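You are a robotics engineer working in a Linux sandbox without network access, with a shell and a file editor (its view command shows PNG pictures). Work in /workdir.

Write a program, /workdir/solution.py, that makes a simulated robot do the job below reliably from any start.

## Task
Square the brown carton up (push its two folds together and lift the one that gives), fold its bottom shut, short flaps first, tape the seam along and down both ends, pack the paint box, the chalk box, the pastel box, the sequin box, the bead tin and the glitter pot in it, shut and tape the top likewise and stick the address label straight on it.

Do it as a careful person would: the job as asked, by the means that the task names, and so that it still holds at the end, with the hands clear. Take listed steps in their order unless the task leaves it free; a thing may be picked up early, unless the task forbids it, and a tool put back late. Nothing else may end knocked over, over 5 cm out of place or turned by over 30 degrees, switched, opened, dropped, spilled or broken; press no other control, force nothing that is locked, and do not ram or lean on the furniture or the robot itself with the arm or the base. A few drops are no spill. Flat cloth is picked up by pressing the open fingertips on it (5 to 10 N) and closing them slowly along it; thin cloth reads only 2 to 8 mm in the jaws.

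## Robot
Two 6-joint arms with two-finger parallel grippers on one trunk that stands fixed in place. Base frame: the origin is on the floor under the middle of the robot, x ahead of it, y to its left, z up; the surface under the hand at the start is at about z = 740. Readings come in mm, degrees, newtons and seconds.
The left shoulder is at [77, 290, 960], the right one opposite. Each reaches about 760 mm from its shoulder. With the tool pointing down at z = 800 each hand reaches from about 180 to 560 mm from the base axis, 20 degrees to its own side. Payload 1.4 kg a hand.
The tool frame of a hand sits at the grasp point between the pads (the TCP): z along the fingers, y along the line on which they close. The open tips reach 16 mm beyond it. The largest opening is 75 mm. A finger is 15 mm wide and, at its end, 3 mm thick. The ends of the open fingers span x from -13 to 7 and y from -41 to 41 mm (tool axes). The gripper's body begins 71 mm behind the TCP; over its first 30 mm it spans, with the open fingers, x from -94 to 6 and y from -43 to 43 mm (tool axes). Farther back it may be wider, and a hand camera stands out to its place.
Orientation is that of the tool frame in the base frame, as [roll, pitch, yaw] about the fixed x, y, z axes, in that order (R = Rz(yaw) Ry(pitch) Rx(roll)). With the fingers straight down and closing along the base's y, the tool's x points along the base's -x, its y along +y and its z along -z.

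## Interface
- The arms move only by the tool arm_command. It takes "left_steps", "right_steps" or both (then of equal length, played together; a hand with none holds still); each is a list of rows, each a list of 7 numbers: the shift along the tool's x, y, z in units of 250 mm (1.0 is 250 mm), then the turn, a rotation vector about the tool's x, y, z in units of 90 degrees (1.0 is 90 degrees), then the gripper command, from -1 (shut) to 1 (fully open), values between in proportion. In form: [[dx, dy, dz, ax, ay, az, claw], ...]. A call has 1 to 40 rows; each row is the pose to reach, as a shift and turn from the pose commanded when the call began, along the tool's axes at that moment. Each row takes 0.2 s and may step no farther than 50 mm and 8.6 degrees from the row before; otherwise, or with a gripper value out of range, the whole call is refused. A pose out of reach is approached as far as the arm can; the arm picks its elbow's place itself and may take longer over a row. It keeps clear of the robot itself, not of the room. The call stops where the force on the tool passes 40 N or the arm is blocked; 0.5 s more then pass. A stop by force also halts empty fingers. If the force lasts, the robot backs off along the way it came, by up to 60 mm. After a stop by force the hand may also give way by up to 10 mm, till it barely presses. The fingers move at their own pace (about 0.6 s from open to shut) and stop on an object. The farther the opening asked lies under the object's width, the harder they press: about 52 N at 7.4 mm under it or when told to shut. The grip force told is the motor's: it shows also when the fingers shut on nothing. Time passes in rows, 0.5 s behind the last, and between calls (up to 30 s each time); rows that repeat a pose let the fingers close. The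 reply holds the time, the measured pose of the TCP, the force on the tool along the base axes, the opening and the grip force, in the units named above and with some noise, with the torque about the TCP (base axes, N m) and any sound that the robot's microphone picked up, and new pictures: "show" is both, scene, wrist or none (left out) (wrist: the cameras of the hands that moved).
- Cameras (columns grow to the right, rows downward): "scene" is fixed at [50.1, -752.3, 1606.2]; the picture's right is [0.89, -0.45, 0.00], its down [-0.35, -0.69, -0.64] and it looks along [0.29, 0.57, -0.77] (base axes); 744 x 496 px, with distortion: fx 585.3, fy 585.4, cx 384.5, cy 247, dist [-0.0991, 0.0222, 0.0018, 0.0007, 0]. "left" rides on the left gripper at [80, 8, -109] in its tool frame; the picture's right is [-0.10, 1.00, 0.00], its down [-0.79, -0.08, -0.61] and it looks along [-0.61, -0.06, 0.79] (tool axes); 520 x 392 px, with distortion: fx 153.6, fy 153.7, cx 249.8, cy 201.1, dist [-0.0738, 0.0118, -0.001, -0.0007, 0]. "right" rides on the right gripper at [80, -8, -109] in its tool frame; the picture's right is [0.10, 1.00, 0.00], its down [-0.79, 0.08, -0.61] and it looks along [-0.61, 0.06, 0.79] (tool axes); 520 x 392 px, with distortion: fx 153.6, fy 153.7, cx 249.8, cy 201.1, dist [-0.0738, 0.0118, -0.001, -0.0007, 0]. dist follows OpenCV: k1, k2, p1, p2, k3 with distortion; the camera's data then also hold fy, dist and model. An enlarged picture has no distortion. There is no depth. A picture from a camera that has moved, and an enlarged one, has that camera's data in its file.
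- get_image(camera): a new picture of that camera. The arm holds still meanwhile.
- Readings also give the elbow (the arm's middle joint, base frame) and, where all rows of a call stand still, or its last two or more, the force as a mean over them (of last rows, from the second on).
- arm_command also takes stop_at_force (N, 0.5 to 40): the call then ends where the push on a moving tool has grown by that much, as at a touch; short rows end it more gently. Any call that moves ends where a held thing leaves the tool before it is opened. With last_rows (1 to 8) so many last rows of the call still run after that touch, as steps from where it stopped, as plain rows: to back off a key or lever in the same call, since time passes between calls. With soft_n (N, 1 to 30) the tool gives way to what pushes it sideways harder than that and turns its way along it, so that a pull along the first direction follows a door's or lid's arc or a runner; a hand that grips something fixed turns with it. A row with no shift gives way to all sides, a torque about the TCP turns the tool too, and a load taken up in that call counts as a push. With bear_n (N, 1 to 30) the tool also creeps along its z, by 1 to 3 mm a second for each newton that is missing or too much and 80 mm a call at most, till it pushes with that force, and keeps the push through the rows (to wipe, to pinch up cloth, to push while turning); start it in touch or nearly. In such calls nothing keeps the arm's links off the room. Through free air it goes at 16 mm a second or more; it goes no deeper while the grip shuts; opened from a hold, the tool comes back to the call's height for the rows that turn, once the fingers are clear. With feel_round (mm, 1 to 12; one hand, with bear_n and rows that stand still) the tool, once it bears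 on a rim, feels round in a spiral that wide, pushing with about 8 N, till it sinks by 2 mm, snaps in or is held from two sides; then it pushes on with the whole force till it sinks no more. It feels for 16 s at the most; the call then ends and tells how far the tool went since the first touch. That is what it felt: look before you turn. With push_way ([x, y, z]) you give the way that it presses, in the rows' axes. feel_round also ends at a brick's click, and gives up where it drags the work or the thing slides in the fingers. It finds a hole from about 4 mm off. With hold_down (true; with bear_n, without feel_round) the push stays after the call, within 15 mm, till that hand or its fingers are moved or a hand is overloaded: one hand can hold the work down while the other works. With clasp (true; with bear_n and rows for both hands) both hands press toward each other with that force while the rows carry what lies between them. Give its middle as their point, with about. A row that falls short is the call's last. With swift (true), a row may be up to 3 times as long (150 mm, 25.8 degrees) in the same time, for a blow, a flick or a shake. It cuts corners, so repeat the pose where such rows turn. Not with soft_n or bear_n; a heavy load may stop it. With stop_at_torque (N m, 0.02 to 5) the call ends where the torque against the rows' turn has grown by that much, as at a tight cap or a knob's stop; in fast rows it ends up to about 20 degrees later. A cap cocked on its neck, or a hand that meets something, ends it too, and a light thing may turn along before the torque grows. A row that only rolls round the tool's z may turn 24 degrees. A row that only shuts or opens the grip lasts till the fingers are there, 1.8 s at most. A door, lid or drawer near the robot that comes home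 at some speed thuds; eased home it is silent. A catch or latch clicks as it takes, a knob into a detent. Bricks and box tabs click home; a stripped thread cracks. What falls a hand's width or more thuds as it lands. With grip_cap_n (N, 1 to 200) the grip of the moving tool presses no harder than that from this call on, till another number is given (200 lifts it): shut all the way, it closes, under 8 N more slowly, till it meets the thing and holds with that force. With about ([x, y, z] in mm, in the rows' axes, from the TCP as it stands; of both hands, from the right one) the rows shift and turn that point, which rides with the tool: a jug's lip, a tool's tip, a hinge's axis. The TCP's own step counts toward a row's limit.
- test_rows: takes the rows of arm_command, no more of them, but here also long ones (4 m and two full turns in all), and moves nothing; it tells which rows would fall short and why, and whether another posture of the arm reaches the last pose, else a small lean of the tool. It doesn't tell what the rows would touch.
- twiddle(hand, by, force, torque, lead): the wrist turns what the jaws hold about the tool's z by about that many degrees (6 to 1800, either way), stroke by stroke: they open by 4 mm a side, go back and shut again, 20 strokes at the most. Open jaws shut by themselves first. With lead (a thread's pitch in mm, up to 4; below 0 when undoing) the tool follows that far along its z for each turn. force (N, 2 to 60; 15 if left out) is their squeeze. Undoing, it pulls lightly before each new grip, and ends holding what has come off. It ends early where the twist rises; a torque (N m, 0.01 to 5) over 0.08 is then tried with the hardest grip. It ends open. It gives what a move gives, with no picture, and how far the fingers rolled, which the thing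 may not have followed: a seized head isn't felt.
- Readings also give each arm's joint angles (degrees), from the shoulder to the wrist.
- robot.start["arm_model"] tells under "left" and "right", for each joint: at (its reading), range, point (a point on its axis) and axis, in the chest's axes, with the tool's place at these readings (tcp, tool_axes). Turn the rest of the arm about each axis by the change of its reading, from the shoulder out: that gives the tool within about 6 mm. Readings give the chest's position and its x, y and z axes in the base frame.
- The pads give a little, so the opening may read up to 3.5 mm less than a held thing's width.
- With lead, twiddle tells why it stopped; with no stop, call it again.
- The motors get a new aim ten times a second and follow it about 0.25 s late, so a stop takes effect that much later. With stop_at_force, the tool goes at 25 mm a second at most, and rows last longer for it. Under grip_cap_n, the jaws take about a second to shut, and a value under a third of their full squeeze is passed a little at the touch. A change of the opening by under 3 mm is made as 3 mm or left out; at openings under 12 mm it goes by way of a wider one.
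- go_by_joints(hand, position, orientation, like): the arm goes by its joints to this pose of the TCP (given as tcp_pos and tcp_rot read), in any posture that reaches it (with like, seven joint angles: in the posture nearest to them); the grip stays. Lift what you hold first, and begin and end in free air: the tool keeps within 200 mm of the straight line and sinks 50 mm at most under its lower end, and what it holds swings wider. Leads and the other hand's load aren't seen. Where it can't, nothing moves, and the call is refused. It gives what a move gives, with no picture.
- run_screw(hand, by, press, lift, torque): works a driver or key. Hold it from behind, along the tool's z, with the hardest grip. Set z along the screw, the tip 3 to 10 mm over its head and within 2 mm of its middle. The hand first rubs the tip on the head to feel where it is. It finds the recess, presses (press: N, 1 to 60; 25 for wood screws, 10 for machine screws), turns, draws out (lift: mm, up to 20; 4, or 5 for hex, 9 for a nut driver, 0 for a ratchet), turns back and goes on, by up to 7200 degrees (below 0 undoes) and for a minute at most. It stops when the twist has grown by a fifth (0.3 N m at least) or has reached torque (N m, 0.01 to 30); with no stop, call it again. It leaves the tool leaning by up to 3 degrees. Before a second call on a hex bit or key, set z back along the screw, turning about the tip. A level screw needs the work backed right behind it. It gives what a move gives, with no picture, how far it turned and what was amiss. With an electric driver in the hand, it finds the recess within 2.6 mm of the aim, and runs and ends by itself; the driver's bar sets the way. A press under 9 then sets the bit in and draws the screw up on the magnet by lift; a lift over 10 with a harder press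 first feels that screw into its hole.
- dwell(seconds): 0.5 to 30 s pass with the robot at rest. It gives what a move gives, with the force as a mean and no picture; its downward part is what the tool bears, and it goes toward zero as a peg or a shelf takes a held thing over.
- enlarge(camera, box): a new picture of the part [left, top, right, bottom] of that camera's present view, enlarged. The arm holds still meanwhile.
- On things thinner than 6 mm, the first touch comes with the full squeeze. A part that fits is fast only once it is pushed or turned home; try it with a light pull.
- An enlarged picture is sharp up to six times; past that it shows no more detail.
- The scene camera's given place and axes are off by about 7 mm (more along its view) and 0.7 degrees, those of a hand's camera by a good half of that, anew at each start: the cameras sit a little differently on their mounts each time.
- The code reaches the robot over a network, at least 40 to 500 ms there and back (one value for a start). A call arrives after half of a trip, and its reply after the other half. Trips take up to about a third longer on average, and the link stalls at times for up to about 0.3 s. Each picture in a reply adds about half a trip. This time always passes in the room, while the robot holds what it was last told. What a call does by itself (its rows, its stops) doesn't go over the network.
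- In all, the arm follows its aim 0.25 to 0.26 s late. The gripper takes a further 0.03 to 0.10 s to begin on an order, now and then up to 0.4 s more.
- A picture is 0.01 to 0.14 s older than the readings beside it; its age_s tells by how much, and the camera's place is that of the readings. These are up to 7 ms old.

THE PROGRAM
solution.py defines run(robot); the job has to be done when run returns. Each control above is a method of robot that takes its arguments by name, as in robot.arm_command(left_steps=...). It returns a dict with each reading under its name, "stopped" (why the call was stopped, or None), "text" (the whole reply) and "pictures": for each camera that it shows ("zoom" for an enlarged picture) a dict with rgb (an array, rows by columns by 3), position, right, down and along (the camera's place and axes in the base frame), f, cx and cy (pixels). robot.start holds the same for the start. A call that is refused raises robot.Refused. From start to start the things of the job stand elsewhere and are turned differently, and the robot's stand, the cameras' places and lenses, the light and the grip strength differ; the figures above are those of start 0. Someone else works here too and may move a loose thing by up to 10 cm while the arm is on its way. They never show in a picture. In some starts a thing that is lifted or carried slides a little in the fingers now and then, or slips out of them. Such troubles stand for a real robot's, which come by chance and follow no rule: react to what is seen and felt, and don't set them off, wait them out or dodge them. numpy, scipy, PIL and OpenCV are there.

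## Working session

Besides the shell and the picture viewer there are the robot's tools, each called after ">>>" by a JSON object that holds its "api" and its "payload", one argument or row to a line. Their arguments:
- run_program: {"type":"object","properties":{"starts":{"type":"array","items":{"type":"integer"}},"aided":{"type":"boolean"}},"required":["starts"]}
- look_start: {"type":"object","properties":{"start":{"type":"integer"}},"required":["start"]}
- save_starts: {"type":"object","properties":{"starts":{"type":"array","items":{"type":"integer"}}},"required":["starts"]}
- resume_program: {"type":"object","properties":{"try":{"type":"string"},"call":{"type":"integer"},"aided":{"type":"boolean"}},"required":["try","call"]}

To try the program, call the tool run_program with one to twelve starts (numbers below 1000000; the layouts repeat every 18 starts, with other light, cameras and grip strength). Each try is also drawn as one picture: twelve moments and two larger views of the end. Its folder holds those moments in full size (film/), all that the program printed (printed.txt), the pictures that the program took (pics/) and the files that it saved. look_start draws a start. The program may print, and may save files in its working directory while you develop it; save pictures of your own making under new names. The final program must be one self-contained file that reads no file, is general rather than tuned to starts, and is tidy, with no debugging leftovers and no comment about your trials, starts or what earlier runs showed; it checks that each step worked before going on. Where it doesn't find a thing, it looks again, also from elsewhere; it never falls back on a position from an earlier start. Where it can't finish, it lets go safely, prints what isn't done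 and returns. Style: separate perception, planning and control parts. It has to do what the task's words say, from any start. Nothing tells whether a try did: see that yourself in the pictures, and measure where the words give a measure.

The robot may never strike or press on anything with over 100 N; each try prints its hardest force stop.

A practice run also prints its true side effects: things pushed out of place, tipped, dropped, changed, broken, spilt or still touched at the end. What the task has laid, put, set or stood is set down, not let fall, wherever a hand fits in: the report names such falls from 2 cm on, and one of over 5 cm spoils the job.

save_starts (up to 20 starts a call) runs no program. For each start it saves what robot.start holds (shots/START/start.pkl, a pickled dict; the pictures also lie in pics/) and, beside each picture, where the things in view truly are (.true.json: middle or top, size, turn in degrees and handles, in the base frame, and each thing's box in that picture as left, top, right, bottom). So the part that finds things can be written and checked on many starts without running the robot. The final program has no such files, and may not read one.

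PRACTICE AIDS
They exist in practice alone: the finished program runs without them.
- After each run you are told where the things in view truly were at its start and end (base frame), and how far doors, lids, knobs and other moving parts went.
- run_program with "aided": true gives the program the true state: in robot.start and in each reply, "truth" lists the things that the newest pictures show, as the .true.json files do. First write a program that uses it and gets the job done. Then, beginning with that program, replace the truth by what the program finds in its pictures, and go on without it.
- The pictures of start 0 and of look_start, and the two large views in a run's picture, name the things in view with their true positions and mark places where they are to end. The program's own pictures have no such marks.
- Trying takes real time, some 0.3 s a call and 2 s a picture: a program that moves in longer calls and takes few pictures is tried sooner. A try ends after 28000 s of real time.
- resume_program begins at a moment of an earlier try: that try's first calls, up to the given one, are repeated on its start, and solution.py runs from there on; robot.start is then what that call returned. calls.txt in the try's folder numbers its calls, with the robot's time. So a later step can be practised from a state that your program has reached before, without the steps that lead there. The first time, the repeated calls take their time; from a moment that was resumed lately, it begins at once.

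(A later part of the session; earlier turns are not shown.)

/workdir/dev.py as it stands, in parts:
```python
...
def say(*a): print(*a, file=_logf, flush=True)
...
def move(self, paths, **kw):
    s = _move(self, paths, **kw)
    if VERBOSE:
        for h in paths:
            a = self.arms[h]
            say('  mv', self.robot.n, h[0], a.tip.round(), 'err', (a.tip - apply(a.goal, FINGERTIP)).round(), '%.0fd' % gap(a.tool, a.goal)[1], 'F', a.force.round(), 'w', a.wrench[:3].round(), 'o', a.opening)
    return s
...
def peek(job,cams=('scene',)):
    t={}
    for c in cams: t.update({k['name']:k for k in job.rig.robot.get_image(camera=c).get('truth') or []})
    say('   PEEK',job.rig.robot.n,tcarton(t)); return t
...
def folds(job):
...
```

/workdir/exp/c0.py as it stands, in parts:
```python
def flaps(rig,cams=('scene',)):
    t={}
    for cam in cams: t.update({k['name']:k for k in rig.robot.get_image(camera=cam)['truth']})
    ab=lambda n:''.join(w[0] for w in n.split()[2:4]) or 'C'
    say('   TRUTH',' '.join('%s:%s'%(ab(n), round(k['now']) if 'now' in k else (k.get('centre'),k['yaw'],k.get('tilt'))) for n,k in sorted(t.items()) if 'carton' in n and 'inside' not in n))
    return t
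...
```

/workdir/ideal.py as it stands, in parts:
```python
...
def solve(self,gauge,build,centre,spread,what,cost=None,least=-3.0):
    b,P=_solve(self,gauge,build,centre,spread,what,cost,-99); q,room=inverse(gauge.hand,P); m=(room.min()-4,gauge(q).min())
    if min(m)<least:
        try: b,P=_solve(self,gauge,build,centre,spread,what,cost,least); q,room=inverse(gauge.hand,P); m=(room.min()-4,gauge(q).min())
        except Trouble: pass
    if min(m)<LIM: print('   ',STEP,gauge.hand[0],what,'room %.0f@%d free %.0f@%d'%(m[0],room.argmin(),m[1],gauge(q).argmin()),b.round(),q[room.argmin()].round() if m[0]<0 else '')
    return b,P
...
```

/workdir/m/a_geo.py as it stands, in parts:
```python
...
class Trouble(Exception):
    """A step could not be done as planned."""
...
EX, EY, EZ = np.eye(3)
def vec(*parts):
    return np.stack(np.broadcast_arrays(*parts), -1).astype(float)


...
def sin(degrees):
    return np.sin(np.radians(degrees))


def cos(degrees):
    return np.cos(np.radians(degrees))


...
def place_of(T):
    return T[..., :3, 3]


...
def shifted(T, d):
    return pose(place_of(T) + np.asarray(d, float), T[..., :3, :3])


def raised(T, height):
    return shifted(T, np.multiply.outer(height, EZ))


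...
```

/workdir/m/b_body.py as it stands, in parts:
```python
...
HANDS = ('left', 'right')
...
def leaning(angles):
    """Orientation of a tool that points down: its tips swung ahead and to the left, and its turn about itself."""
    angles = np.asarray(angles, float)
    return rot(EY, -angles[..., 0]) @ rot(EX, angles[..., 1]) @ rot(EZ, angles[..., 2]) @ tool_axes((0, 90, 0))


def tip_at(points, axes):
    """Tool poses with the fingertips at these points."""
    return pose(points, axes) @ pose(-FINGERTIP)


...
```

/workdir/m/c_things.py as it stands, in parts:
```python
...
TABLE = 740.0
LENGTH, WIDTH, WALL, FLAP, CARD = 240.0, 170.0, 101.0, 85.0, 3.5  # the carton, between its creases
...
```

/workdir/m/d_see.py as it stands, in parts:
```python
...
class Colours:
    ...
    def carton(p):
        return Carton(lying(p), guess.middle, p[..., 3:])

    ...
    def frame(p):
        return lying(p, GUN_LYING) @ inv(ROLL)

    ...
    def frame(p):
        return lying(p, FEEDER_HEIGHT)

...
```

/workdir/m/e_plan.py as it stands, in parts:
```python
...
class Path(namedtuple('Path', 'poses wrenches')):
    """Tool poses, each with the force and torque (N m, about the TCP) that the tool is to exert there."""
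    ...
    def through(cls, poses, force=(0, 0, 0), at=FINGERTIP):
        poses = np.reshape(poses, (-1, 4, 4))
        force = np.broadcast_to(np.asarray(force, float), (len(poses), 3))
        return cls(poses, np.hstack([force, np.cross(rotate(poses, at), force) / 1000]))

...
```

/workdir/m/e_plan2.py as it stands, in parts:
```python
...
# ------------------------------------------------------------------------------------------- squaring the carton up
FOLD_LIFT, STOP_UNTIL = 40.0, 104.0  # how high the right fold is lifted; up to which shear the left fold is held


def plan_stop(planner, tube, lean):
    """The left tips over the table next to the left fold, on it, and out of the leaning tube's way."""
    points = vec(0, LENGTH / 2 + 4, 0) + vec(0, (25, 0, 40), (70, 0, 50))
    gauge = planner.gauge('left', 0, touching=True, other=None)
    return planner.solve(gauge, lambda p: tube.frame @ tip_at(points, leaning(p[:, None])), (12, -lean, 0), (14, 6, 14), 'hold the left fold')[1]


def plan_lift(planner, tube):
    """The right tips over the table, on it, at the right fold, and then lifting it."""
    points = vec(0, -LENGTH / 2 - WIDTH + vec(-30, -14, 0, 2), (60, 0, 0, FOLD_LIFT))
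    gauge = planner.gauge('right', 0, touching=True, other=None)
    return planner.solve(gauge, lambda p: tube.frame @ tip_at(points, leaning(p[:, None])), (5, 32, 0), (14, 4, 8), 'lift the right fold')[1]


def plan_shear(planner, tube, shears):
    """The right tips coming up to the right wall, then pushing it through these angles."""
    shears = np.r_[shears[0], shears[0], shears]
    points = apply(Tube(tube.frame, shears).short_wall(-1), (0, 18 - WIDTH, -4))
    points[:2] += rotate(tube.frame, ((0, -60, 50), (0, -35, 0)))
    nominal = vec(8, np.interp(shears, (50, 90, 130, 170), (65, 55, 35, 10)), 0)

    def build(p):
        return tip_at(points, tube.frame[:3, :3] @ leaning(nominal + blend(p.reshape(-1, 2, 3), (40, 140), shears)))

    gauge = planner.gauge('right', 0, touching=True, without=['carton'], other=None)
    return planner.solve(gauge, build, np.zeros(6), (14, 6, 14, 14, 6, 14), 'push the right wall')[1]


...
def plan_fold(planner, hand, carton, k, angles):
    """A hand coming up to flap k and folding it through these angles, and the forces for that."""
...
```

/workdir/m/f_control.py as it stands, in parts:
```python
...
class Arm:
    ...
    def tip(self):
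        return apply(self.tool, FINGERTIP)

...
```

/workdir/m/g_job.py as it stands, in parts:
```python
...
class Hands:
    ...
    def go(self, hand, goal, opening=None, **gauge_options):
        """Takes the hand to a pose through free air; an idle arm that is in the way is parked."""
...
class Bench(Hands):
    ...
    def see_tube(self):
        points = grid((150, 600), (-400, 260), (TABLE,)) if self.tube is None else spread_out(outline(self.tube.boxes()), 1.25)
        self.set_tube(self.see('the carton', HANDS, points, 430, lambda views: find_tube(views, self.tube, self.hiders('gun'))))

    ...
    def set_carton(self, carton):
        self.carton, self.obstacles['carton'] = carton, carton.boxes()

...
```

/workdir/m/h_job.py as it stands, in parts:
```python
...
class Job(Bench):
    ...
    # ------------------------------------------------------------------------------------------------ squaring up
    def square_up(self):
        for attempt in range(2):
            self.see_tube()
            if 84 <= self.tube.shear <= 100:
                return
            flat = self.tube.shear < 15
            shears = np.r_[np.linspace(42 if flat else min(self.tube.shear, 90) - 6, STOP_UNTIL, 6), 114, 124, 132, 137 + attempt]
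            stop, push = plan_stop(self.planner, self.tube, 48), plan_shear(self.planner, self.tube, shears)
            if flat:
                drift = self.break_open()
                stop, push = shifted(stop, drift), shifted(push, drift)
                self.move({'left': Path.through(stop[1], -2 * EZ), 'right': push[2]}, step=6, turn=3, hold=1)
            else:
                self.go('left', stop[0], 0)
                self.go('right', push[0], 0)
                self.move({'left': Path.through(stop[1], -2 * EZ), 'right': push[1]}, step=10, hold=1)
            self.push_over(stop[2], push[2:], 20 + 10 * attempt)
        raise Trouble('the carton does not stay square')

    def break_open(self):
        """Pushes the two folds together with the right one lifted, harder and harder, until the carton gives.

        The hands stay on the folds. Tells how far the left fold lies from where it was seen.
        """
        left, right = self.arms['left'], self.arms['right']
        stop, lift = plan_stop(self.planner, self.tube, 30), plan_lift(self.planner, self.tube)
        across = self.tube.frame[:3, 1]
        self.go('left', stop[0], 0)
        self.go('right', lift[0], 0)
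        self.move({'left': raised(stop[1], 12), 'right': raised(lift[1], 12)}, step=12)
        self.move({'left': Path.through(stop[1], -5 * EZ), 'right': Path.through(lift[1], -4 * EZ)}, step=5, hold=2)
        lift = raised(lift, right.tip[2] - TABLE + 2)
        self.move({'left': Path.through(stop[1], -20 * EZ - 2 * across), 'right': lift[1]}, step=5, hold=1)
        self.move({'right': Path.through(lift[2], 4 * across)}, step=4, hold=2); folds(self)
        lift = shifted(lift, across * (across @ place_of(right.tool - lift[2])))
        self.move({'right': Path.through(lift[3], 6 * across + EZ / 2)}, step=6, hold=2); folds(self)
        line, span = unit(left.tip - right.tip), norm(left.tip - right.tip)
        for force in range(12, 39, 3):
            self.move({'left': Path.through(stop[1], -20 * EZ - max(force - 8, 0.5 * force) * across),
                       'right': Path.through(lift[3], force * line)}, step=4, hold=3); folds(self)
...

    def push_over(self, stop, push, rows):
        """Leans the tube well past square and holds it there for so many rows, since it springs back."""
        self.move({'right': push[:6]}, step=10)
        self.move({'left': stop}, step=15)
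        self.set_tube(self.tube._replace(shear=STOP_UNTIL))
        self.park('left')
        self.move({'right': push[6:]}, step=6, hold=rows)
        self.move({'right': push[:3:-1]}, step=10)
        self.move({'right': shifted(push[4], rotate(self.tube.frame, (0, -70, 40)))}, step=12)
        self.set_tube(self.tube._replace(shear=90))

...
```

>>> {"api": "resume_program", "payload": {
  "try": "049_start4",
  "call": 58,
  "aided": true
}}

```text
start 4: the program ran to its end; ended at 173 s after 44 calls; force stops 0; side effects: order carton is still touched; order carton right is still touched; order carton back is still touched; order carton left is still touched; picture: runs/053_start4/film.png
truly, at the start (base frame, mm): brown carton middle [441.0, -61.0, 742.0], turned -110.0 degrees; paint box middle [465.0, 187.0, 754.0], turned 158.0 degrees; brown carton inside top [400.0, -45.0, 828.0], turned -110.0 degrees; chalk box middle [345.0, 187.0, 751.0], turned -102.0 degrees; pastel box middle [447.0, 299.0, 750.0], turned -51.0 degrees; sequin box middle [589.0, 113.0, 752.0], turned 129.0 degrees; bead tin middle [569.0, 216.0, 752.0], turned -116.0 degrees; glitter pot middle [677.0, 190.0, 756.0], turned 167.0 degrees; address label middle [681.0, -525.0, 815.0], turned -95.0 degrees; wooden gift tray middle [350.0, 480.0, 755.0], turned -90.0 degrees; round tape measure middle [394.0, 658.0, 752.0], turned 90.0 degrees; brown carton back bottom flap middle [294.0, -187.0, 752.0], turned to 0.0 degrees (shut 90.0, open 0.0); ribbon roll middle [220.0, 658.0, 753.0], turned 90.0 degrees; needle case middle [451.0, 658.0, 763.0], turned 90.0 degrees; brown carton right bottom flap middle [285.0, -221.0, 745.0], turned to -0.0 degrees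 (shut 90.0, open 0.0); brown carton back wall middle [382.0, -220.0, 752.0], turned to 178.0 degrees (shut 90.0, open 0.0)
truly, at the end (base frame, mm): brown carton middle [447.0, -55.0, 742.0], turned -111.0 degrees; paint box middle [465.0, 187.0, 754.0], turned 158.0 degrees; brown carton inside top [405.0, -39.0, 829.0], turned -111.0 degrees; chalk box middle [345.0, 187.0, 751.0], turned -102.0 degrees; pastel box middle [447.0, 299.0, 750.0], turned -51.0 degrees; sequin box middle [589.0, 113.0, 752.0], turned 129.0 degrees; bead tin middle [569.0, 216.0, 752.0], turned -116.0 degrees; glitter pot middle [677.0, 190.0, 756.0], turned 167.0 degrees; address label middle [681.0, -525.0, 815.0], turned -95.0 degrees; brown carton left wall middle [461.0, -18.0, 772.0], turned to 18.0 degrees (shut 90.0, open 0.0); brown carton right wall middle [376.0, -244.0, 768.0], turned to 18.0 degrees (shut 90.0, open 0.0); brown carton left bottom flap middle [376.0, 14.0, 772.0], turned to 0.0 degrees (shut 90.0, open 0.0); brown carton back wall middle [390.0, -206.0, 798.0], turned to 162.0 degrees (shut 90.0, open 0.0); brown carton right bottom flap middle [292.0, -212.0, 768.0], turned to -0.0 degrees (shut 90.0, open 0.0); brown carton left top flap middle [545.0, -49.0, 772.0], turned to 0.0 degrees (shut 90.0, open 0.0); brown carton front bottom flap middle [359.0, -22.0, 742.0], turned to 0.0 degrees (shut 90.0, open 0.0)
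truly, parts that move: brown carton back bottom flap turns from 90 (shut) to 0 (open) degrees: 0 at the start, 0 to 0 on the way, 0 at the end; brown carton right bottom flap turns from 90 (shut) to 0 (open) degrees: -0 at the start, -0 to -0 on the way, -0 at the end; brown carton back wall turns from 90 (shut) to 0 (open) degrees: 178 at the start, 162 to 178 on the way, 162 at the end; brown carton right top flap turns from 90 (shut) to 0 (open) degrees: -0 at the start, -0 to -0 on the way, -0 at the end; brown carton back top flap turns from 90 (shut) to 0 (open) degrees: 0 at the start, 0 to 0 on the way, 0 at the end; brown carton right wall turns from 90 (shut) to 0 (open) degrees: 2 at the start, 2 to 18 on the way, 18 at the end; brown carton left bottom flap turns from 90 (shut) to 0 (open) degrees: 0 at the start, 0 to 0 on the way, 0 at the end; brown carton front bottom flap turns from 90 (shut) to 0 (open) degrees: 0 at the start, 0 to 0 on the way, 0 at the end
EXC Traceback (most recent call last):
  File "solution.py", line 2130, in run
    steps[k][1]()
    ~~~~~~~~~~~^^
  File "solution.py", line 1716, in square_up
    drift = self.break_open()
  File "solution.py", line 1750, in break_open
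    raise Trouble('x')
<run_path>.Trouble: x
```

```bash
cd /workdir && N=45 ./L "mv 67" | grep -v "^ File\|^ *~\|Traceback"; ./show 2 0.7
```

```text
runs/053_start4
 mv 67 l [480 60 733] err [-5 7 -7] 2d F [2 2 18] w [-1 -2 -20] o 0.0
 mv 67 r [335 -349 738] err [-2 -0 -0] 0d F [-1 0 0] w [0 0 0] o 0.0
 mv 68 r [341 -325 742] err [-1 11 3] 3d F [-1 -2 -1] w [1 4 0] o 0.0
 FOLDS r [-2 1 11] s=2.0 l [-10 -157 83] s=2.0
 mv 71 r [347 -323 778] err [1 2 -1] 1d F [-2 -7 -2] w [2 6 0] o 0.0
 FOLDS r [-2 -1 10] s=2.0 l [-18 -161 71] s=2.0
 mv 74 l [479 59 733] err [-6 5 -7] 2d F [4 5 19] w [-2 -6 -20] o 0.0
 mv 74 r [344 -320 779] err [-1 5 0] 1d F [-5 -9 1] w [4 11 -1] o 0.0
 FOLDS r [-4 -1 11] s=2.0 l [-17 -160 70] s=2.0
 mv 77 l [479 57 734] err [-6 4 -6] 2d F [3 7 19] w [-3 -7 -20] o 0.0
 mv 77 r [344 -317 780] err [-2 8 2] 2d F [-3 -13 1] w [5 14 -2] o 0.0
 FOLDS r [-4 -3 11] s=14.1 l [-21 -164 51] s=14.1
 mv 80 l [478 56 734] err [-7 3 -6] 2d F [5 8 19] w [-3 -9 -20] o 0.0
 mv 80 r [344 -316 782] err [-2 9 4] 2d F [-5 -16 2] w [6 17 -2] o 0.0
 FOLDS r [-4 -5 12] s=14.6 l [-21 -164 50] s=14.6
 mv 83 l [478 55 734] err [-7 1 -6] 2d F [7 11 18] w [-4 -12 -20] o 0.0
 mv 83 r [344 -315 783] err [-2 10 5] 3d F [-6 -18 3] w [7 20 -2] o 0.0
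 FOLDS r [-5 -5 11] s=15.1 l [-21 -162 49] s=15.1
 mv 86 l [477 54 735] err [-8 0 -5] 2d F [7 13 18] w [-6 -15 -20] o 0.0
 mv 86 r [344 -314 784] err [-1 11 6] 3d F [-7 -22 3] w [8 23 -3] o 0.0
 FOLDS r [-5 -6 11] s=15.2 l [-21 -161 49] s=15.2
 mv 89 l [477 52 735] err [-8 -1 -5] 2d F [7 16 18] w [-7 -18 -20] o 0.0
 mv 89 r [344 -313 785] err [-2 12 7] 3d F [-8 -24 4] w [9 25 -3] o 0.0
 FOLDS r [-5 -6 10] s=15.6 l [-21 -160 47] s=15.6
 mv 92 l [476 51 735] err [-9 -2 -5] 2d F [10 18 19] w [-8 -21 -20] o 0.0
 mv 92 r [344 -311 787] err [-2 14 9] 4d F [-8 -27 5] w [10 28 -3] o 0.0
 FOLDS r [-5 -6 10] s=16.4 l [-21 -159 45] s=16.4
 mv 95 l [476 50 735] err [-9 -3 -5] 2d F [10 21 18] w [-9 -23 -20] o 0.0
 mv 95 r [345 -310 791] err [-1 15 12] 4d F [-11 -30 8] w [11 31 -4] o 0.0
 FOLDS r [-7 -7 11] s=17.5 l [-22 -158 42] s=17.5
 mv 98 l [476 49 736] err [-9 -4 -4] 2d F [12 23 18] w [-10 -26 -20] o 0.0
 mv 98 r [344 -308 792] err [-1 16 14] 5d F [-13 -31 9] w [12 34 -4] o 0.0
 FOLDS r [-8 -8 10] s=18.0 l [-23 -157 42] s=18.0
 steps[k][1]()
 drift = self.break_open()
 raise Trouble('x')
<run_path>.Trouble: x

== end call 102 t 172 real 84 views 2
1
```

```bash
cd /workdir
python3 - <<'P'
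p='m/e_plan2.py'; s=open(p).read()
s=s.replace('''FOLD_LIFT, STOP_UNTIL = 40.0, 104.0  # how high the right fold is lifted; up to which shear the left fold is held
''','''LIFT_SHEARS, STOP_UNTIL = vec(14, 24, 34, 44), 104.0  # through which shears the right fold is lifted; up to which the left one is held
''')
a=s.index("def plan_lift"); b=s.index("def plan_shear")
s=s[:a]+'''def plan_lift(planner, tube):
    """The right tips over the table, on it, at the right fold, and then lifting that along its arc."""
    points = np.vstack([vec(0, -LENGTH / 2 - WIDTH + vec(-30, -14, 0), (60, 0, 0)),
                        vec(0, -LENGTH / 2 - WIDTH * cos(LIFT_SHEARS), WIDTH * sin(LIFT_SHEARS))])
    gauge = planner.gauge('right', 0, touching=True, other=None)
    return planner.solve(gauge, lambda p: tube.frame @ tip_at(points, leaning(p[:, None])), (5, 32, 0), (14, 4, 8), 'lift the right fold')[1]


'''+s[b:]
open(p,'w').write(s)
p='m/h_job.py'; s=open(p).read()
a=s.index("    def square_up(self):"); b=s.index("    def push_over")
s=s[:a]+'''    def square_up(self):
        for attempt in range(6):
            self.see_tube()
            if 84 <= self.tube.shear <= 100:
                return
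            flat = self.tube.shear < 15
            shears = np.r_[np.linspace(58 if flat else min(self.tube.shear, 90) - 6, STOP_UNTIL, 6), 114, 124, 132, 137 + attempt]
            stop, push = plan_stop(self.planner, self.tube, 48), plan_shear(self.planner, self.tube, shears)
            if flat:
                drift = self.break_open(min(20 + 4 * attempt, 32))
                stop, push = shifted(stop, drift), shifted(push, drift)
                self.move({'left': Path.through(stop[1], -2 * EZ), 'right': push[2]}, step=6, turn=3); folds(self)
            else:
                self.go('left', stop[0], 0)
                self.go('right', push[0], 0)
                self.move({'left': Path.through(stop[1], -2 * EZ), 'right': push[1]}, step=10, hold=1)
            self.push_over(stop[2], push[2:], 20 + 10 * attempt)
        raise Trouble('the carton does not stay square')

    def break_open(self, force):
        """Pushes the two folds together until the right one gives, and lifts that. Tells how far off the folds were seen."""
        right, across = self.arms['right'], self.tube.frame[:3, 1]
        stop, lift = plan_stop(self.planner, self.tube, 30), plan_lift(self.planner, self.tube)
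        self.go('left', stop[0], 0)
        self.go('right', lift[0], 0)
        self.move({'left': raised(stop[1], 12), 'right': raised(lift[1], 12)}, step=12)
        self.move({'left': Path.through(stop[1], -5 * EZ), 'right': Path.through(lift[1], -4 * EZ)}, step=5, hold=2)
        lift = raised(lift, right.tip[2] - TABLE + 2)
        self.move({'left': Path.through(stop[1], -20 * EZ - 2 * across), 'right': lift[1]}, step=5, hold=1)
        self.move({'right': Path.through(lift[2], 4 * across)}, step=4, hold=2)
        drift = across * (across @ place_of(right.tool - lift[2]))
        lift = shifted(lift, drift)
        self.move({'right': Path.through(lift[3], 6 * across)}, step=6, hold=1); folds(self)
        for tool, shear, push in zip(lift[3:], LIFT_SHEARS, (force, 14, 8, 4)):
            self.move({'left': Path.through(stop[1], -20 * EZ - max(push - 8, push / 2) * across),
                       'right': Path.through(tool, push * (across * cos(shear - 8) - EZ * sin(shear - 8)))}, step=6, turn=2, hold=2); folds(self)
        return drift / 2

'''+s[b:]
open(p,'w').write(s)
P
R=49.4:2 U=4 VB=1 ./mk
```

```text
resume 049_start4 58
21:03:04
```

>>> {"api": "resume_program", "payload": {
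  "try": "049_start4",
  "call": 58,
  "aided": true
}}

```text
start 4: the program ran to its end; ended at 284 s after 63 calls; force stops 0; side effects: none; picture: runs/054_start4/film.png
truly, at the start (base frame, mm): brown carton middle [441.0, -61.0, 742.0], turned -110.0 degrees; paint box middle [465.0, 187.0, 754.0], turned 158.0 degrees; brown carton inside top [400.0, -45.0, 828.0], turned -110.0 degrees; chalk box middle [345.0, 187.0, 751.0], turned -102.0 degrees; pastel box middle [447.0, 299.0, 750.0], turned -51.0 degrees; sequin box middle [589.0, 113.0, 752.0], turned 129.0 degrees; bead tin middle [569.0, 216.0, 752.0], turned -116.0 degrees; glitter pot middle [677.0, 190.0, 756.0], turned 167.0 degrees; address label middle [681.0, -525.0, 815.0], turned -95.0 degrees; wooden gift tray middle [350.0, 480.0, 755.0], turned -90.0 degrees; round tape measure middle [394.0, 658.0, 752.0], turned 90.0 degrees; brown carton back bottom flap middle [294.0, -187.0, 752.0], turned to 0.0 degrees (shut 90.0, open 0.0); ribbon roll middle [220.0, 658.0, 753.0], turned 90.0 degrees; needle case middle [451.0, 658.0, 763.0], turned 90.0 degrees; brown carton right bottom flap middle [285.0, -221.0, 745.0], turned to -0.0 degrees (shut 90.0, open 0.0); brown carton back wall middle [382.0, -220.0, 752.0], turned to 178.0 degrees (shut 90.0, open 0.0)
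truly, at the end (base frame, mm): brown carton middle [310.0, -34.0, 876.0], turned -102.0 degrees; paint box middle [465.0, 187.0, 754.0], turned 158.0 degrees; brown carton inside top [395.0, -52.0, 921.0], turned -102.0 degrees; chalk box middle [345.0, 187.0, 751.0], turned -102.0 degrees; pastel box middle [447.0, 299.0, 750.0], turned -51.0 degrees; sequin box middle [589.0, 113.0, 752.0], turned 129.0 degrees; bead tin middle [569.0, 216.0, 752.0], turned -116.0 degrees; glitter pot middle [677.0, 190.0, 756.0], turned 167.0 degrees; address label middle [681.0, -525.0, 815.0], turned -95.0 degrees; brown carton front bottom flap middle [310.0, -34.0, 970.0], turned to 0.0 degrees (shut 90.0, open 0.0); brown carton right bottom flap middle [370.0, -168.0, 966.0], turned to -0.0 degrees (shut 90.0, open 0.0); brown carton left bottom flap middle [422.0, 71.0, 966.0], turned to -0.0 degrees (shut 90.0, open 0.0); brown carton back bottom flap middle [482.0, -63.0, 970.0], turned to 0.0 degrees (shut 90.0, open 0.0); brown carton left wall middle [422.0, 71.0, 876.0], turned to 92.2 degrees (shut 90.0, open 0.0); brown carton right wall middle [371.0, -168.0, 876.0], turned to 92.2 degrees (shut 90.0, open 0.0); brown carton back wall middle [482.0, -63.0, 876.0], turned to 87.8 degrees (shut 90.0, open 0.0)
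truly, parts that move: brown carton back bottom flap turns from 90 (shut) to 0 (open) degrees: 0 at the start, 0 to 0 on the way, 0 at the end; brown carton right bottom flap turns from 90 (shut) to 0 (open) degrees: -0 at the start, -0 to -0 on the way, -0 at the end; brown carton back wall turns from 90 (shut) to 0 (open) degrees: 178 at the start, 45 to 178 on the way, 87.8 at the end; brown carton right top flap turns from 90 (shut) to 0 (open) degrees: -0 at the start, -0 to -0 on the way, -0 at the end; brown carton back top flap turns from 90 (shut) to 0 (open) degrees: 0 at the start, 0 to 0 on the way, 0 at the end; brown carton right wall turns from 90 (shut) to 0 (open) degrees: 2 at the start, 2 to 135 on the way, 92.2 at the end; brown carton left bottom flap turns from 90 (shut) to 0 (open) degrees: 0 at the start, 0 to 0 on the way, -0 at the end; brown carton front bottom flap turns from 90 (shut) to 0 (open) degrees: 0 at the start, 0 to 0 on the way, 0 at the end
```

```bash
cd /workdir && N=75 ./L "mv 68" | grep -v "^ File\|^ *~\|Traceback"
```

```text
runs/054_start4
 mv 68 r [340 -325 742] err [-2 11 3] 3d F [1 -3 -2] w [1 4 0] o 0.0
 mv 69 r [347 -324 776] err [-0 -1 -4] 0d F [-5 -4 0] w [2 6 0] o 0.0
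 FOLDS r [-4 -0 13] s=2.0 l [-21 -162 71] s=2.0
 mv 72 l [476 55 734] err [-8 2 -6] 2d F [6 10 19] w [-4 -11 -20] o 0.0
 mv 72 r [346 -317 782] err [-1 6 2] 2d F [-6 -17 2] w [7 19 -2] o 0.0
 FOLDS r [-5 -4 10] s=15.4 l [-25 -163 48] s=15.4
 mv 75 l [477 57 733] err [-7 4 -7] 2d F [-0 6 19] w [-2 -7 -20] o 0.0
 mv 75 r [349 -312 804] err [-1 2 -3] 1d F [-4 -11 1] w [5 13 -4] o 0.0
 FOLDS r [-4 -4 11] s=22.8 l [-29 -170 26] s=22.8
 mv 78 l [478 59 733] err [-6 6 -7] 2d F [2 3 19] w [-1 -4 -20] o 0.0
 mv 78 r [353 -303 827] err [-2 -2 -6] 1d F [-2 -6 0] w [2 7 -4] o 0.0
 FOLDS r [-3 -3 12] s=31.6 l [-34 -171 0] s=31.6
 mv 81 l [478 60 733] err [-6 7 -7] 2d F [1 1 18] w [-1 -2 -20] o 0.0
 mv 81 r [358 -288 850] err [-3 -6 -7] 1d F [-1 -4 -0] w [1 3 -2] o 0.0
 FOLDS r [-4 -1 12] s=41.1 l [-39 -169 -27] s=41.1
 mv 84 l [484 65 738] err [-1 7 -2] 2d F [-5 2 3] w [0 0 -2] o 0.0
 mv 84 r [374 -254 878] err [1 -3 9] 2d F [0 -8 3] w [0 0 0] o 0.0
 FOLDS r [-3 2 13] s=55.2 l [-57 -164 -18] s=55.2
 mv 87 r [418 -136 908] err [5 5 18] 4d F [-0 -1 3] w [0 0 0] o 0.0
 mv 88 l [497 95 784] err [-2 0 -6] 1d F [-7 -0 -0] w [0 0 0] o 0.0
 mv 89 l [291 392 1060] err [1 2 0] 0d F [2 2 1] w [0 0 0] o 0.0
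 mv 90 r [451 -58 868] err [12 12 20] 5d F [-1 0 3] w [0 0 0] o 0.0
 mv 91 r [411 -157 909] err [6 6 16] 3d F [2 -0 4] w [0 0 0] o 0.0
 mv 92 r [378 -228 931] err [-2 1 -3] 0d F [-1 2 -2] w [0 0 0] o 0.0
 mv 93 l [312 40 1075] err [0 1 -1] 0d F [-1 2 -2] w [0 0 0] o 0.0
 mv 95 r [311 -161 1069] err [1 -0 -2] 0d F [2 2 3] w [0 0 0] o 0.0
 fit [446 -63 -20 81] 0.86 0.96
 SEE 96 tube [446 -62.8 -19.6] 81 | front [445.0, -63.0, 742.0] yaw -110.0 tilt 0 mid [441.5 -71 828 ] yaw -19.8 bb:0 bt:0 fb:0 lb:0 lw:84 rb:-0 rt:-0
 mv 97 l [496 79 813] err [-0 1 3] 1d F [1 1 0] w [0 0 0] o 0.0
 mv 98 r [371 -272 939] err [-1 0 2] 0d F [-0 0 1] w [0 0 0] o 0.0
 mv 99 l [488 60 738] err [0 6 -2] 1d F [-7 2 4] w [0 0 -2] o 0.0
 mv 99 r [380 -249 890] err [0 -0 3] 0d F [-1 -0 1] w [0 0 0] o 0.0
 mv 100 r [415 -147 889] err [-2 -2 -1] 0d F [-3 -1 -1] w [0 0 0] o 0.0
 mv 101 l [500 92 785] err [-1 0 -5] 1d F [3 -0 -1] w [0 0 0] o 0.0
 mv 102 l [294 389 1060] err [4 -1 0] 0d F [4 0 4] w [0 0 0] o 0.0
 mv 104 r [443 -72 851] err [0 0 5] 1d F [-2 -1 1] w [0 0 0] o 0.0
 mv 105 r [412 -159 890] err [0 0 -3] 0d F [-3 -0 0] w [0 0 0] o 0.0
 mv 106 r [389 -224 930] err [0 1 -3] 1d F [0 1 -2] w [0 0 0] o 0.0
 mv 107 l [305 38 1067] err [-0 3 -0] 0d F [-2 5 -5] w [0 0 0] o 0.0
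 mv 109 r [311 -158 1075] err [-0 1 -2] 0d F [2 -0 -1] w [0 0 0] o 0.0
 fit [447 -59 -20 93] 0.83 0.97
 SEE 110 tube [447.1 -58.7 -19.6] 93 | front [447.0, -59.0, 742.0] yaw -110.0 tilt 0 mid [448.5 -53.5 828.5] yaw -19.9 bb:0 bt:0 ft:0 lb:-0 lw:93 rb:-0 rt:-0
== 3 stand it bottom up call 110 t 244 real 109
 mv 111 l [506 108 889] err [-0 0 2] 0d F [0 0 0] w [0 0 0] o 0.0
 mv 112 r [393 -217 888] err [2 -1 2] 1d F [1 0 -2] w [0 0 0] o 0.0
 mv 113 l [497 86 822] err [-1 1 -4] 1d F [4 1 -1] w [0 0 0] o 0.0
 mv 113 r [400 -193 828] err [0 -1 1] 0d F [1 -1 -0] w [0 0 0] o 0.0
 mv 114 l [487 57 827] err [-3 -3 0] 1d F [4 6 -0] w [-2 -6 0] o 0.0
 mv 114 r [407 -170 831] err [-1 -1 4] 1d F [-2 -7 2] w [2 6 0] o 0.0
 mv 115 l [423 70 886] err [-0 0 2] 0d F [1 6 -0] w [-1 -6 0] o 0.0
 mv 115 r [377 -170 886] err [-0 -0 2] 0d F [-2 -6 1] w [1 6 0] o 0.0
 mv 116 l [424 70 876] err [1 0 2] 0d F [1 6 1] w [-1 -6 0] o 0.0
 mv 116 r [377 -170 875] err [0 -1 1] 0d F [-1 -7 1] w [1 6 0] o 0.0
 mv 117 l [431 118 928] err [-1 -0 -6] 1d F [-0 -1 -1] w [0 0 0] o 0.0
 mv 117 r [366 -217 931] err [-1 2 -3] 0d F [2 -2 -3] w [0 0 0] o 0.0
 mv 118 l [319 61 1094] err [0 0 -3] 1d F [0 1 -1] w [0 0 0] o 0.0
 mv 120 r [289 -143 1102] err [-1 0 2] 0d F [1 0 1] w [0 0 0] o 0.0
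 fit [395 -47 -12 8 3 10 12] 0.77 0.93
 SEE 121 carton [394.7 -47.3 -11.7] [8 3 10 12] | front [310.0, -34.0, 876.0] yaw -102.0 tilt 90 mid [396.5 -48.5 876 ] yaw -12.0 bb:0 fb:0 lb:-0 lw:92 rb:-0 rt:-0
== end call 121 t 284 real 143 views 8
```

```bash
cd /workdir && sed -i 's/; folds(self)//' m/h_job.py && R=54:4 U=6 VB=1 ./mk
```

```text
resume 054_start4 121
21:06:10
```

>>> {"api": "resume_program", "payload": {
  "try": "054_start4",
  "call": 121,
  "aided": true
}}

```text
start 4: the program ran to its end; ended at 456 s after 92 calls; force stops 0; side effects: none; picture: runs/055_start4/film.png
truly, at the start (base frame, mm): brown carton middle [441.0, -61.0, 742.0], turned -110.0 degrees; paint box middle [465.0, 187.0, 754.0], turned 158.0 degrees; brown carton inside top [400.0, -45.0, 828.0], turned -110.0 degrees; chalk box middle [345.0, 187.0, 751.0], turned -102.0 degrees; pastel box middle [447.0, 299.0, 750.0], turned -51.0 degrees; sequin box middle [589.0, 113.0, 752.0], turned 129.0 degrees; bead tin middle [569.0, 216.0, 752.0], turned -116.0 degrees; glitter pot middle [677.0, 190.0, 756.0], turned 167.0 degrees; address label middle [681.0, -525.0, 815.0], turned -95.0 degrees; wooden gift tray middle [350.0, 480.0, 755.0], turned -90.0 degrees; round tape measure middle [394.0, 658.0, 752.0], turned 90.0 degrees; brown carton back bottom flap middle [294.0, -187.0, 752.0], turned to 0.0 degrees (shut 90.0, open 0.0); ribbon roll middle [220.0, 658.0, 753.0], turned 90.0 degrees; needle case middle [451.0, 658.0, 763.0], turned 90.0 degrees; brown carton right bottom flap middle [285.0, -221.0, 745.0], turned to -0.0 degrees (shut 90.0, open 0.0); brown carton back wall middle [382.0, -220.0, 752.0], turned to 178.0 degrees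 (shut 90.0, open 0.0)
truly, at the end (base frame, mm): brown carton middle [449.0, 16.0, 876.0], turned -53.0 degrees; paint box middle [487.0, 239.0, 754.0], turned -171.0 degrees; brown carton inside top [519.0, 68.0, 921.0], turned -53.0 degrees; chalk box middle [345.0, 187.0, 751.0], turned -102.0 degrees; pastel box middle [447.0, 300.0, 750.0], turned -51.0 degrees; sequin box middle [612.0, 131.0, 752.0], turned 127.0 degrees; bead tin middle [569.0, 216.0, 752.0], turned -116.0 degrees; glitter pot middle [677.0, 190.0, 756.0], turned 167.0 degrees; address label middle [681.0, -525.0, 815.0], turned -95.0 degrees; brown carton front bottom flap middle [454.0, 19.0, 970.0], turned to 7.6 degrees (shut 90.0, open 0.0); brown carton left bottom flap middle [471.0, 133.0, 925.0], turned to 87.5 degrees (shut 90.0, open 0.0); brown carton back bottom flap middle [566.0, 108.0, 963.0], turned to 34.8 degrees (shut 90.0, open 0.0); brown carton left wall middle [445.0, 167.0, 876.0], turned to 91.2 degrees (shut 90.0, open 0.0); brown carton right bottom flap middle [564.0, 5.0, 928.0], turned to 84.1 degrees (shut 90.0, open 0.0); brown carton back wall middle [586.0, 122.0, 876.0], turned to 88.8 degrees (shut 90.0, open 0.0); brown carton right wall middle [590.0, -29.0, 876.0], turned to 91.2 degrees (shut 90.0, open 0.0)
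truly, parts that move: brown carton back bottom flap turns from 90 (shut) to 0 (open) degrees: 0 at the start, 0 to 69.6 on the way, 34.8 at the end; brown carton right bottom flap turns from 90 (shut) to 0 (open) degrees: -0 at the start, -0 to 152.2 on the way, 84.1 at the end; brown carton back wall turns from 90 (shut) to 0 (open) degrees: 178 at the start, 45 to 178 on the way, 88.8 at the end; brown carton right top flap turns from 90 (shut) to 0 (open) degrees: -0 at the start, -0 to -0 on the way, -0 at the end; brown carton back top flap turns from 90 (shut) to 0 (open) degrees: 0 at the start, 0 to 0 on the way, -0 at the end; brown carton right wall turns from 90 (shut) to 0 (open) degrees: 2 at the start, 2 to 135 on the way, 91.2 at the end; brown carton left bottom flap turns from 90 (shut) to 0 (open) degrees: 0 at the start, 0 to 150.1 on the way, 87.5 at the end; brown carton front bottom flap turns from 90 (shut) to 0 (open) degrees: 0 at the start, -3.2 to 21.8 on the way, 7.6 at the end
EXC Traceback (most recent call last):
  File "solution.py", line 2124, in run
    steps[k][1]()
    ~~~~~~~~~~~^^
  File "solution.py", line 1858, in fold_long_flaps
    raise Trouble('the long flaps do not stay bent')
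<run_path>.Trouble: the long flaps do not stay bent
```

```bash
cd /workdir && N=120 ./L | grep -v "^ File\|^ *~\|Traceback"
```

```text
runs/055_start4
== 4 fold the short bottom flaps call 121 t 284 real 0
 mv 122 l [307 70 1106] err [1 -1 1] 0d F [-1 1 -0] w [0 0 0] o 0.0
 mv 124 r [293 -160 1097] err [1 -1 -0] 1d F [0 0 1] w [0 0 0] o 0.0
 fit [396 -46 -12 9 4 11 11] 0.76 0.94
 SEE 125 carton [395.9 -46.3 -11.6] [9 4 11 11] | front [310.0, -34.0, 876.0] yaw -102.0 tilt 90 mid [396.5 -48.5 876 ] yaw -12.0 bb:0 fb:0 lb:-0 lw:92 rb:-0
 mv 126 l [428 109 1053] err [-0 -0 1] 0d F [-1 -0 1] w [0 0 0] o 0.0
 mv 127 r [363 -202 1053] err [-1 -0 1] 0d F [0 0 1] w [0 0 0] o 0.0
 mv 128 l [424 92 995] err [-0 1 -1] 0d F [6 2 2] w [0 0 0] o 0.0
 mv 128 r [368 -183 997] err [-0 0 1] 0d F [2 -2 1] w [0 0 0] o 0.0
 mv 129 l [420 76 991] err [-0 1 -1] 0d F [0 -0 0] w [0 0 0] o 0.0
 mv 129 r [372 -168 992] err [1 -0 -0] 0d F [1 -1 0] w [0 0 0] o 0.0
 mv 130 l [417 60 990] err [-1 -1 -1] 1d F [-1 3 -1] w [-1 -3 -1] o 0.0
 mv 130 r [373 -153 989] err [-1 0 -2] 0d F [-2 -3 -1] w [0 3 -1] o 0.0
 mv 131 l [415 50 986] err [-0 2 0] 0d F [-5 5 -1] w [-1 -3 -1] o 0.0
 mv 131 r [376 -141 986] err [-1 -0 0] 0d F [-3 -2 0] w [1 3 -1] o 0.0
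 mv 132 l [412 37 977] err [-1 1 -1] 0d F [-2 4 0] w [-0 -4 -3] o 0.0
 mv 132 r [378 -127 978] err [-1 1 -0] 0d F [-5 -4 -0] w [1 3 -2] o 0.0
 mv 133 l [410 27 969] err [-1 0 0] 1d F [-5 6 2] w [-0 -3 -3] o 0.0
 mv 133 r [380 -118 970] err [-1 1 1] 1d F [-5 -3 0] w [1 3 -3] o 0.0
 mv 134 l [408 17 958] err [-1 -1 1] 1d F [-1 4 4] w [-0 -3 -4] o 0.0
 mv 134 r [382 -109 959] err [-1 2 2] 1d F [-1 -2 2] w [1 2 -4] o 0.0
 mv 135 l [407 12 945] err [-2 -2 0] 1d F [-4 2 2] w [0 -2 -5] o 0.0
 mv 135 r [382 -105 946] err [-1 2 1] 1d F [-1 0 4] w [1 1 -5] o 0.0
 mv 136 l [407 10 928] err [-1 -2 -4] 0d F [-2 1 2] w [0 -1 -6] o 0.0
 mv 136 r [383 -104 930] err [-1 0 -2] 0d F [1 1 5] w [0 -0 -6] o 0.0
 mv 137 l [407 12 914] err [-1 0 -5] 0d F [-6 2 1] w [0 1 -5] o 0.0
 mv 137 r [382 -109 913] err [-2 -4 -6] 1d F [1 1 4] w [0 -1 -6] o 0.0
 mv 138 l [408 26 901] err [-0 10 -5] 2d F [-6 1 2] w [1 3 -5] o 0.0
 mv 138 r [380 -117 900] err [-3 -9 -6] 2d F [-1 0 3] w [-0 -3 -5] o 0.0
 mv 139 l [410 29 892] err [0 8 -3] 2d F [-2 -1 3] w [1 3 -4] o 0.0
 mv 139 r [379 -122 891] err [-4 -9 -4] 2d F [-0 2 2] w [-1 -3 -4] o 0.0
 mv 140 l [412 36 885] err [1 7 0] 1d F [-3 -0 3] w [1 4 -3] o 0.0
 mv 140 r [378 -129 882] err [-3 -8 -3] 1d F [-2 2 1] w [-1 -4 -3] o 0.0
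 mv 141 l [414 45 877] err [1 7 -0] 1d F [-1 -0 2] w [1 4 -2] o 0.0
 mv 141 r [376 -137 876] err [-3 -6 -1] 1d F [-5 -0 1] w [-1 -4 -2] o 0.0
 mv 142 l [414 44 877] err [1 7 0] 1d F [-2 -2 1] w [1 4 -2] o 0.0
 mv 142 r [375 -136 876] err [-4 -6 -1] 1d F [-3 -1 0] w [-1 -4 -2] o 0.0
 mv 143 l [427 110 1052] err [-1 0 0] 0d F [-2 -1 -2] w [0 0 0] o 0.0
 mv 143 r [362 -203 1050] err [-1 -1 -2] 0d F [-2 2 -3] w [0 0 0] o 0.0
 mv 144 l [308 70 1097] err [1 0 -4] 1d F [0 -0 -0] w [0 0 0] o 0.0
 mv 146 r [300 -141 1097] err [1 1 -1] 0d F [1 1 1] w [0 0 0] o 0.0
 fit [395 -45 -12 90 -4 89 8] 0.82 0.95
 SEE 147 carton [394.9 -44.5 -11.8] [90 -4 89 8] | front [310.0, -29.0, 876.0] yaw -102.0 tilt 90 mid [395.5 -46 876 ] yaw -12.1 bb:0 fb:0 lb:82 lw:91 rb:83
== 5 fold the long bottom flaps call 147 t 327 real 41
 mv 148 l [295 85 1103] err [-0 0 -2] 0d F [1 -1 1] w [0 0 0] o 0.0
 mv 150 r [293 -152 1100] err [-1 0 1] 1d F [0 1 0] w [0 0 0] o 0.0
 fit [396 -43 -12 91 -4 90 9] 0.83 0.95
 SEE 151 carton [396.4 -43.1 -11.9] [91 -4 90 9] | front [310.0, -29.0, 876.0] yaw -102.0 tilt 90 mid [395.5 -46 876 ] yaw -12.1 bb:0 fb:0 lb:82 lw:91 rb:83 rt:-0
 mv 152 l [313 -7 1050] err [0 2 -1] 0d F [-5 2 -3] w [0 0 0] o 43.6
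 mv 153 l [313 -8 989] err [0 0 -2] 0d F [1 -0 0] w [0 0 0] o 43.6
 mv 154 l [312 -8 988] err [-0 1 -3] 1d F [0 -0 1] w [0 0 0] o 2.6
 mv 155 l [333 -115 989] err [-3 0 -2] 1d F [-2 4 -3] w [0 0 0] o 2.6
 mv 156 l [335 -114 992] err [-1 1 1] 0d F [-1 3 -2] w [0 0 0] o 43.9
 mv 157 l [337 -114 1053] err [1 1 2] 0d F [-3 8 -5] w [0 0 0] o 43.9
 mv 158 l [336 -114 1050] err [-1 1 -1] 0d F [-0 1 -1] w [0 0 0] o 0.0
 mv 159 l [303 51 1088] err [1 -2 -1] 0d F [0 -2 0] w [0 0 0] o 0.0
 mv 161 r [268 -131 1086] err [0 1 -0] 0d F [0 1 3] w [0 0 0] o 0.0
 fit [405 -52 55 86 4 90 -3] 0.84 0.92
 SEE 162 carton [404.9 -52.3 55.4] [86 4 90 -3] | front [354.0, -124.0, 876.0] yaw -34.0 tilt 90 bb:0 fb:-1 ft:1 lb:82 lt:-0 lw:88 rb:83
 mv 163 l [474 51 1058] err [-1 1 2] 0d F [4 1 2] w [0 0 0] o 0.0
 mv 164 r [334 -155 1054] err [-1 -1 -2] 1d F [1 1 1] w [0 0 0] o 0.0
 mv 165 l [465 34 997] err [0 0 -3] 1d F [-2 0 -1] w [0 0 0] o 0.0
 mv 165 r [346 -140 1001] err [0 -1 1] 0d F [-0 -1 2] w [0 0 0] o 0.0
 mv 166 l [455 22 993] err [-0 1 -3] 0d F [3 -0 0] w [0 0 0] o 0.0
 mv 166 r [354 -127 995] err [-1 -1 -1] 0d F [-1 -0 -0] w [0 0 0] o 0.0
 mv 167 l [448 11 993] err [1 2 -1] 0d F [5 2 0] w [-2 -3 -0] o 0.0
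 mv 167 r [362 -115 992] err [-0 -2 -2] 0d F [-0 -4 2] w [2 3 -1] o 0.0
 mv 168 l [446 4 986] err [7 7 -3] 1d F [2 6 1] w [-2 -3 -2] o 0.0
 mv 168 r [367 -105 985] err [-3 -3 -4] 1d F [-6 -5 -0] w [2 3 -2] o 0.0
 mv 169 l [452 1 984] err [20 14 3] 4d F [2 7 2] w [-2 -4 -2] o 0.0
 mv 169 r [368 -103 969] err [-10 -11 -12] 4d F [-10 -10 1] w [3 4 -3] o 0.0
 mv 170 l [455 -0 979] err [29 21 8] 6d F [5 10 6] w [-3 -5 -4] o 0.0
 mv 170 r [364 -106 948] err [-19 -22 -23] 8d F [-12 -12 3] w [3 5 -4] o 0.0
 mv 171 l [464 -5 977] err [42 23 18] 10d F [8 12 9] w [-4 -6 -6] o 0.0
 mv 171 r [358 -100 934] err [-29 -23 -25] 9d F [-13 -15 3] w [4 6 -4] o 0.0
 mv 172 l [394 -41 931] err [-26 -10 -14] 6d F [7 -2 3] w [-5 -6 -7] o 0.0
 mv 172 r [383 -71 932] err [-8 2 -13] 2d F [-4 -2 0] w [5 7 -4] o 0.0
 mv 173 l [403 -30 918] err [-16 2 -14] 5d F [0 5 2] w [-2 -4 -6] o 0.0
 mv 173 r [388 -74 920] err [-3 -2 -12] 1d F [0 -4 -1] w [4 5 -3] o 0.0
 mv 174 l [405 -30 920] err [-13 2 -12] 4d F [-0 5 2] w [-2 -4 -5] o 0.0
 mv 174 r [390 -75 921] err [-1 -3 -11] 1d F [-6 -7 -5] w [3 4 -2] o 0.0
 mv 175 l [474 50 1058] err [-2 -0 2] 1d F [-8 -2 -3] w [0 0 0] o 0.0
 mv 175 r [335 -154 1052] err [0 0 -4] 1d F [1 1 -1] w [0 0 0] o 0.0
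 mv 176 l [294 57 1095] err [1 -1 -1] 0d F [2 -0 -2] w [0 0 0] o 0.0
 mv 178 r [280 -128 1083] err [1 0 0] 0d F [-0 0 -1] w [0 0 0] o 0.0
 fit [457 -7 48 85 10 90 41] 0.80 0.85
 SEE 179 carton [456.6 -7.5 48.4] [85 10 90 41] | front [399.0, -75.0, 876.0] yaw -41.0 tilt 90 mid [455 -7.5 876 ] yaw 48.5 bb:37 fb:9 ft:-1 lb:88 lt:-0 lw:92 rb:84
 mv 180 l [538 86 1057] err [-1 0 1] 0d F [-4 -1 -1] w [0 0 0] o 0.0
 mv 181 r [375 -100 1055] err [1 0 -1] 0d F [1 -1 1] w [0 0 0] o 0.0
 mv 182 l [525 71 997] err [-1 0 -3] 1d F [1 0 1] w [0 0 0] o 0.0
 mv 182 r [387 -86 1002] err [0 -0 2] 0d F [0 -1 3] w [0 0 0] o 0.0
 mv 183 l [516 59 993] err [1 -0 -3] 1d F [9 2 1] w [0 0 0] o 0.0
 mv 183 r [395 -75 994] err [-2 -1 -2] 0d F [-3 -2 -0] w [0 0 0] o 0.0
 mv 184 l [490 38 996] err [-16 -10 1] 4d F [4 0 1] w [-2 -2 -0] o 0.0
 mv 184 r [412 -61 1000] err [5 2 5] 2d F [-4 -2 -2] w [2 2 -1] o 0.0
 mv 185 l [491 38 990] err [-5 1 1] 1d F [-4 1 -0] w [-1 -2 -1] o 0.0
 mv 185 r [416 -54 985] err [-1 -1 -4] 1d F [-3 -2 1] w [2 2 -2] o 0.0
 mv 186 l [494 34 983] err [6 6 2] 2d F [0 3 1] w [-1 -2 -3] o 0.0
 mv 186 r [415 -49 964] err [-10 -6 -17] 4d F [-8 -4 -2] w [2 2 -2] o 0.0
 mv 187 l [485 25 961] err [3 4 -10] 2d F [5 1 3] w [-1 -2 -4] o 0.0
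 mv 187 r [424 -43 957] err [-8 -7 -14] 3d F [-4 -4 -0] w [2 2 -3] o 0.0
 mv 188 l [468 15 947] err [-8 -0 -12] 2d F [3 -1 1] w [-1 -2 -4] o 0.0
 mv 188 r [434 -32 949] err [-3 -2 -10] 2d F [-6 -4 -2] w [2 2 -3] o 0.0
 mv 189 l [471 18 932] err [-2 6 -14] 2d F [-9 4 -3] w [1 -1 -4] o 0.0
 mv 189 r [434 -31 934] err [-6 -4 -11] 2d F [1 1 -0] w [1 1 -3] o 0.0
 mv 190 l [477 19 924] err [4 8 -8] 2d F [-4 2 -0] w [1 0 -3] o 0.0
 mv 190 r [431 -31 922] err [-10 -5 -10] 3d F [-4 -2 -0] w [0 0 -3] o 0.0
 mv 191 l [476 16 924] err [4 6 -8] 2d F [-7 4 -2] w [1 -0 -3] o 0.0
 mv 191 r [432 -30 923] err [-8 -5 -9] 3d F [-2 -1 -0] w [1 0 -2] o 0.0
 mv 192 l [538 84 1058] err [-1 -1 2] 0d F [-5 -1 -2] w [0 0 0] o 0.0
 mv 192 r [375 -101 1053] err [1 -1 -3] 0d F [2 1 0] w [0 0 0] o 0.0
 mv 193 l [337 90 1086] err [2 -1 -0] 0d F [1 -0 0] w [0 0 0] o 0.0
 mv 195 r [332 -103 1090] err [0 -1 1] 0d F [-0 -1 -2] w [0 0 0] o 0.0
 fit [495 31 45 87 12 88 41] 0.80 0.96
 SEE 196 carton [494.9 31.5 45.4] [87 12 88 41] | front [437.0, -30.0, 876.0] yaw -45.0 tilt 90 mid [497 32.5 876 ] yaw 45.5 bb:36 fb:9 ft:-1 lb:88 lt:-0 lw:91 rb:84
 mv 197 l [581 120 1058] err [0 2 2] 0d F [-1 -0 -0] w [0 0 0] o 0.0
 mv 198 r [411 -55 1053] err [2 0 -3] 1d F [2 0 0] w [0 0 0] o 0.0
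 mv 199 l [568 105 996] err [1 0 -4] 1d F [5 2 1] w [0 0 0] o 0.0
 mv 199 r [422 -43 1002] err [-1 -1 2] 0d F [0 -0 2] w [0 0 0] o 0.0
 mv 200 l [555 92 993] err [-1 -2 -3] 1d F [9 2 1] w [-0 -0 -0] o 0.0
```

```bash
cd /workdir
cat > exp/x2.py <<'E'
def experiment(job):
    R=job.rig.robot
    for last,secs in ((105,0.5),(105,10),(105,30),(105,60),(120,30),(135,30)):
        angles=np.linspace(max(0.0,min(*job.carton.flaps[[0,2]],90)-10),last,7)
        plans={hand:plan_fold(job.planner,hand,job.carton,k,angles) for hand,k in zip(HANDS,(0,2))}
        for hand,(poses,_) in plans.items(): job.go(hand,poses[0],0)
        job.move({hand:poses[1] for hand,(poses,_) in plans.items()},step=12)
        job.move({hand:Path.through(poses[2:],forces[2:]) for hand,(poses,forces) in plans.items()},step=8,hold=2)
        say('held',last,secs); peek(job,('left','right'))
        while secs>0: R.dwell(seconds=min(secs,30)); secs-=30
        peek(job,('left',))
        job.move({hand:poses[-2::-1] for hand,(poses,_) in plans.items()},step=14)
        t=peek(job,('left','right')); R.dwell(seconds=5); peek(job,('left','right'))
        f=job.carton.flaps.copy(); f[[0,2]]=min(t['brown carton left bottom flap']['now'],t['brown carton right bottom flap']['now']); job.set_carton(job.carton._replace(flaps=f))
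E
R=54:4 U=4 ./mk exp/x2.py
```

```text
resume 054_start4 121
21:11:45
```

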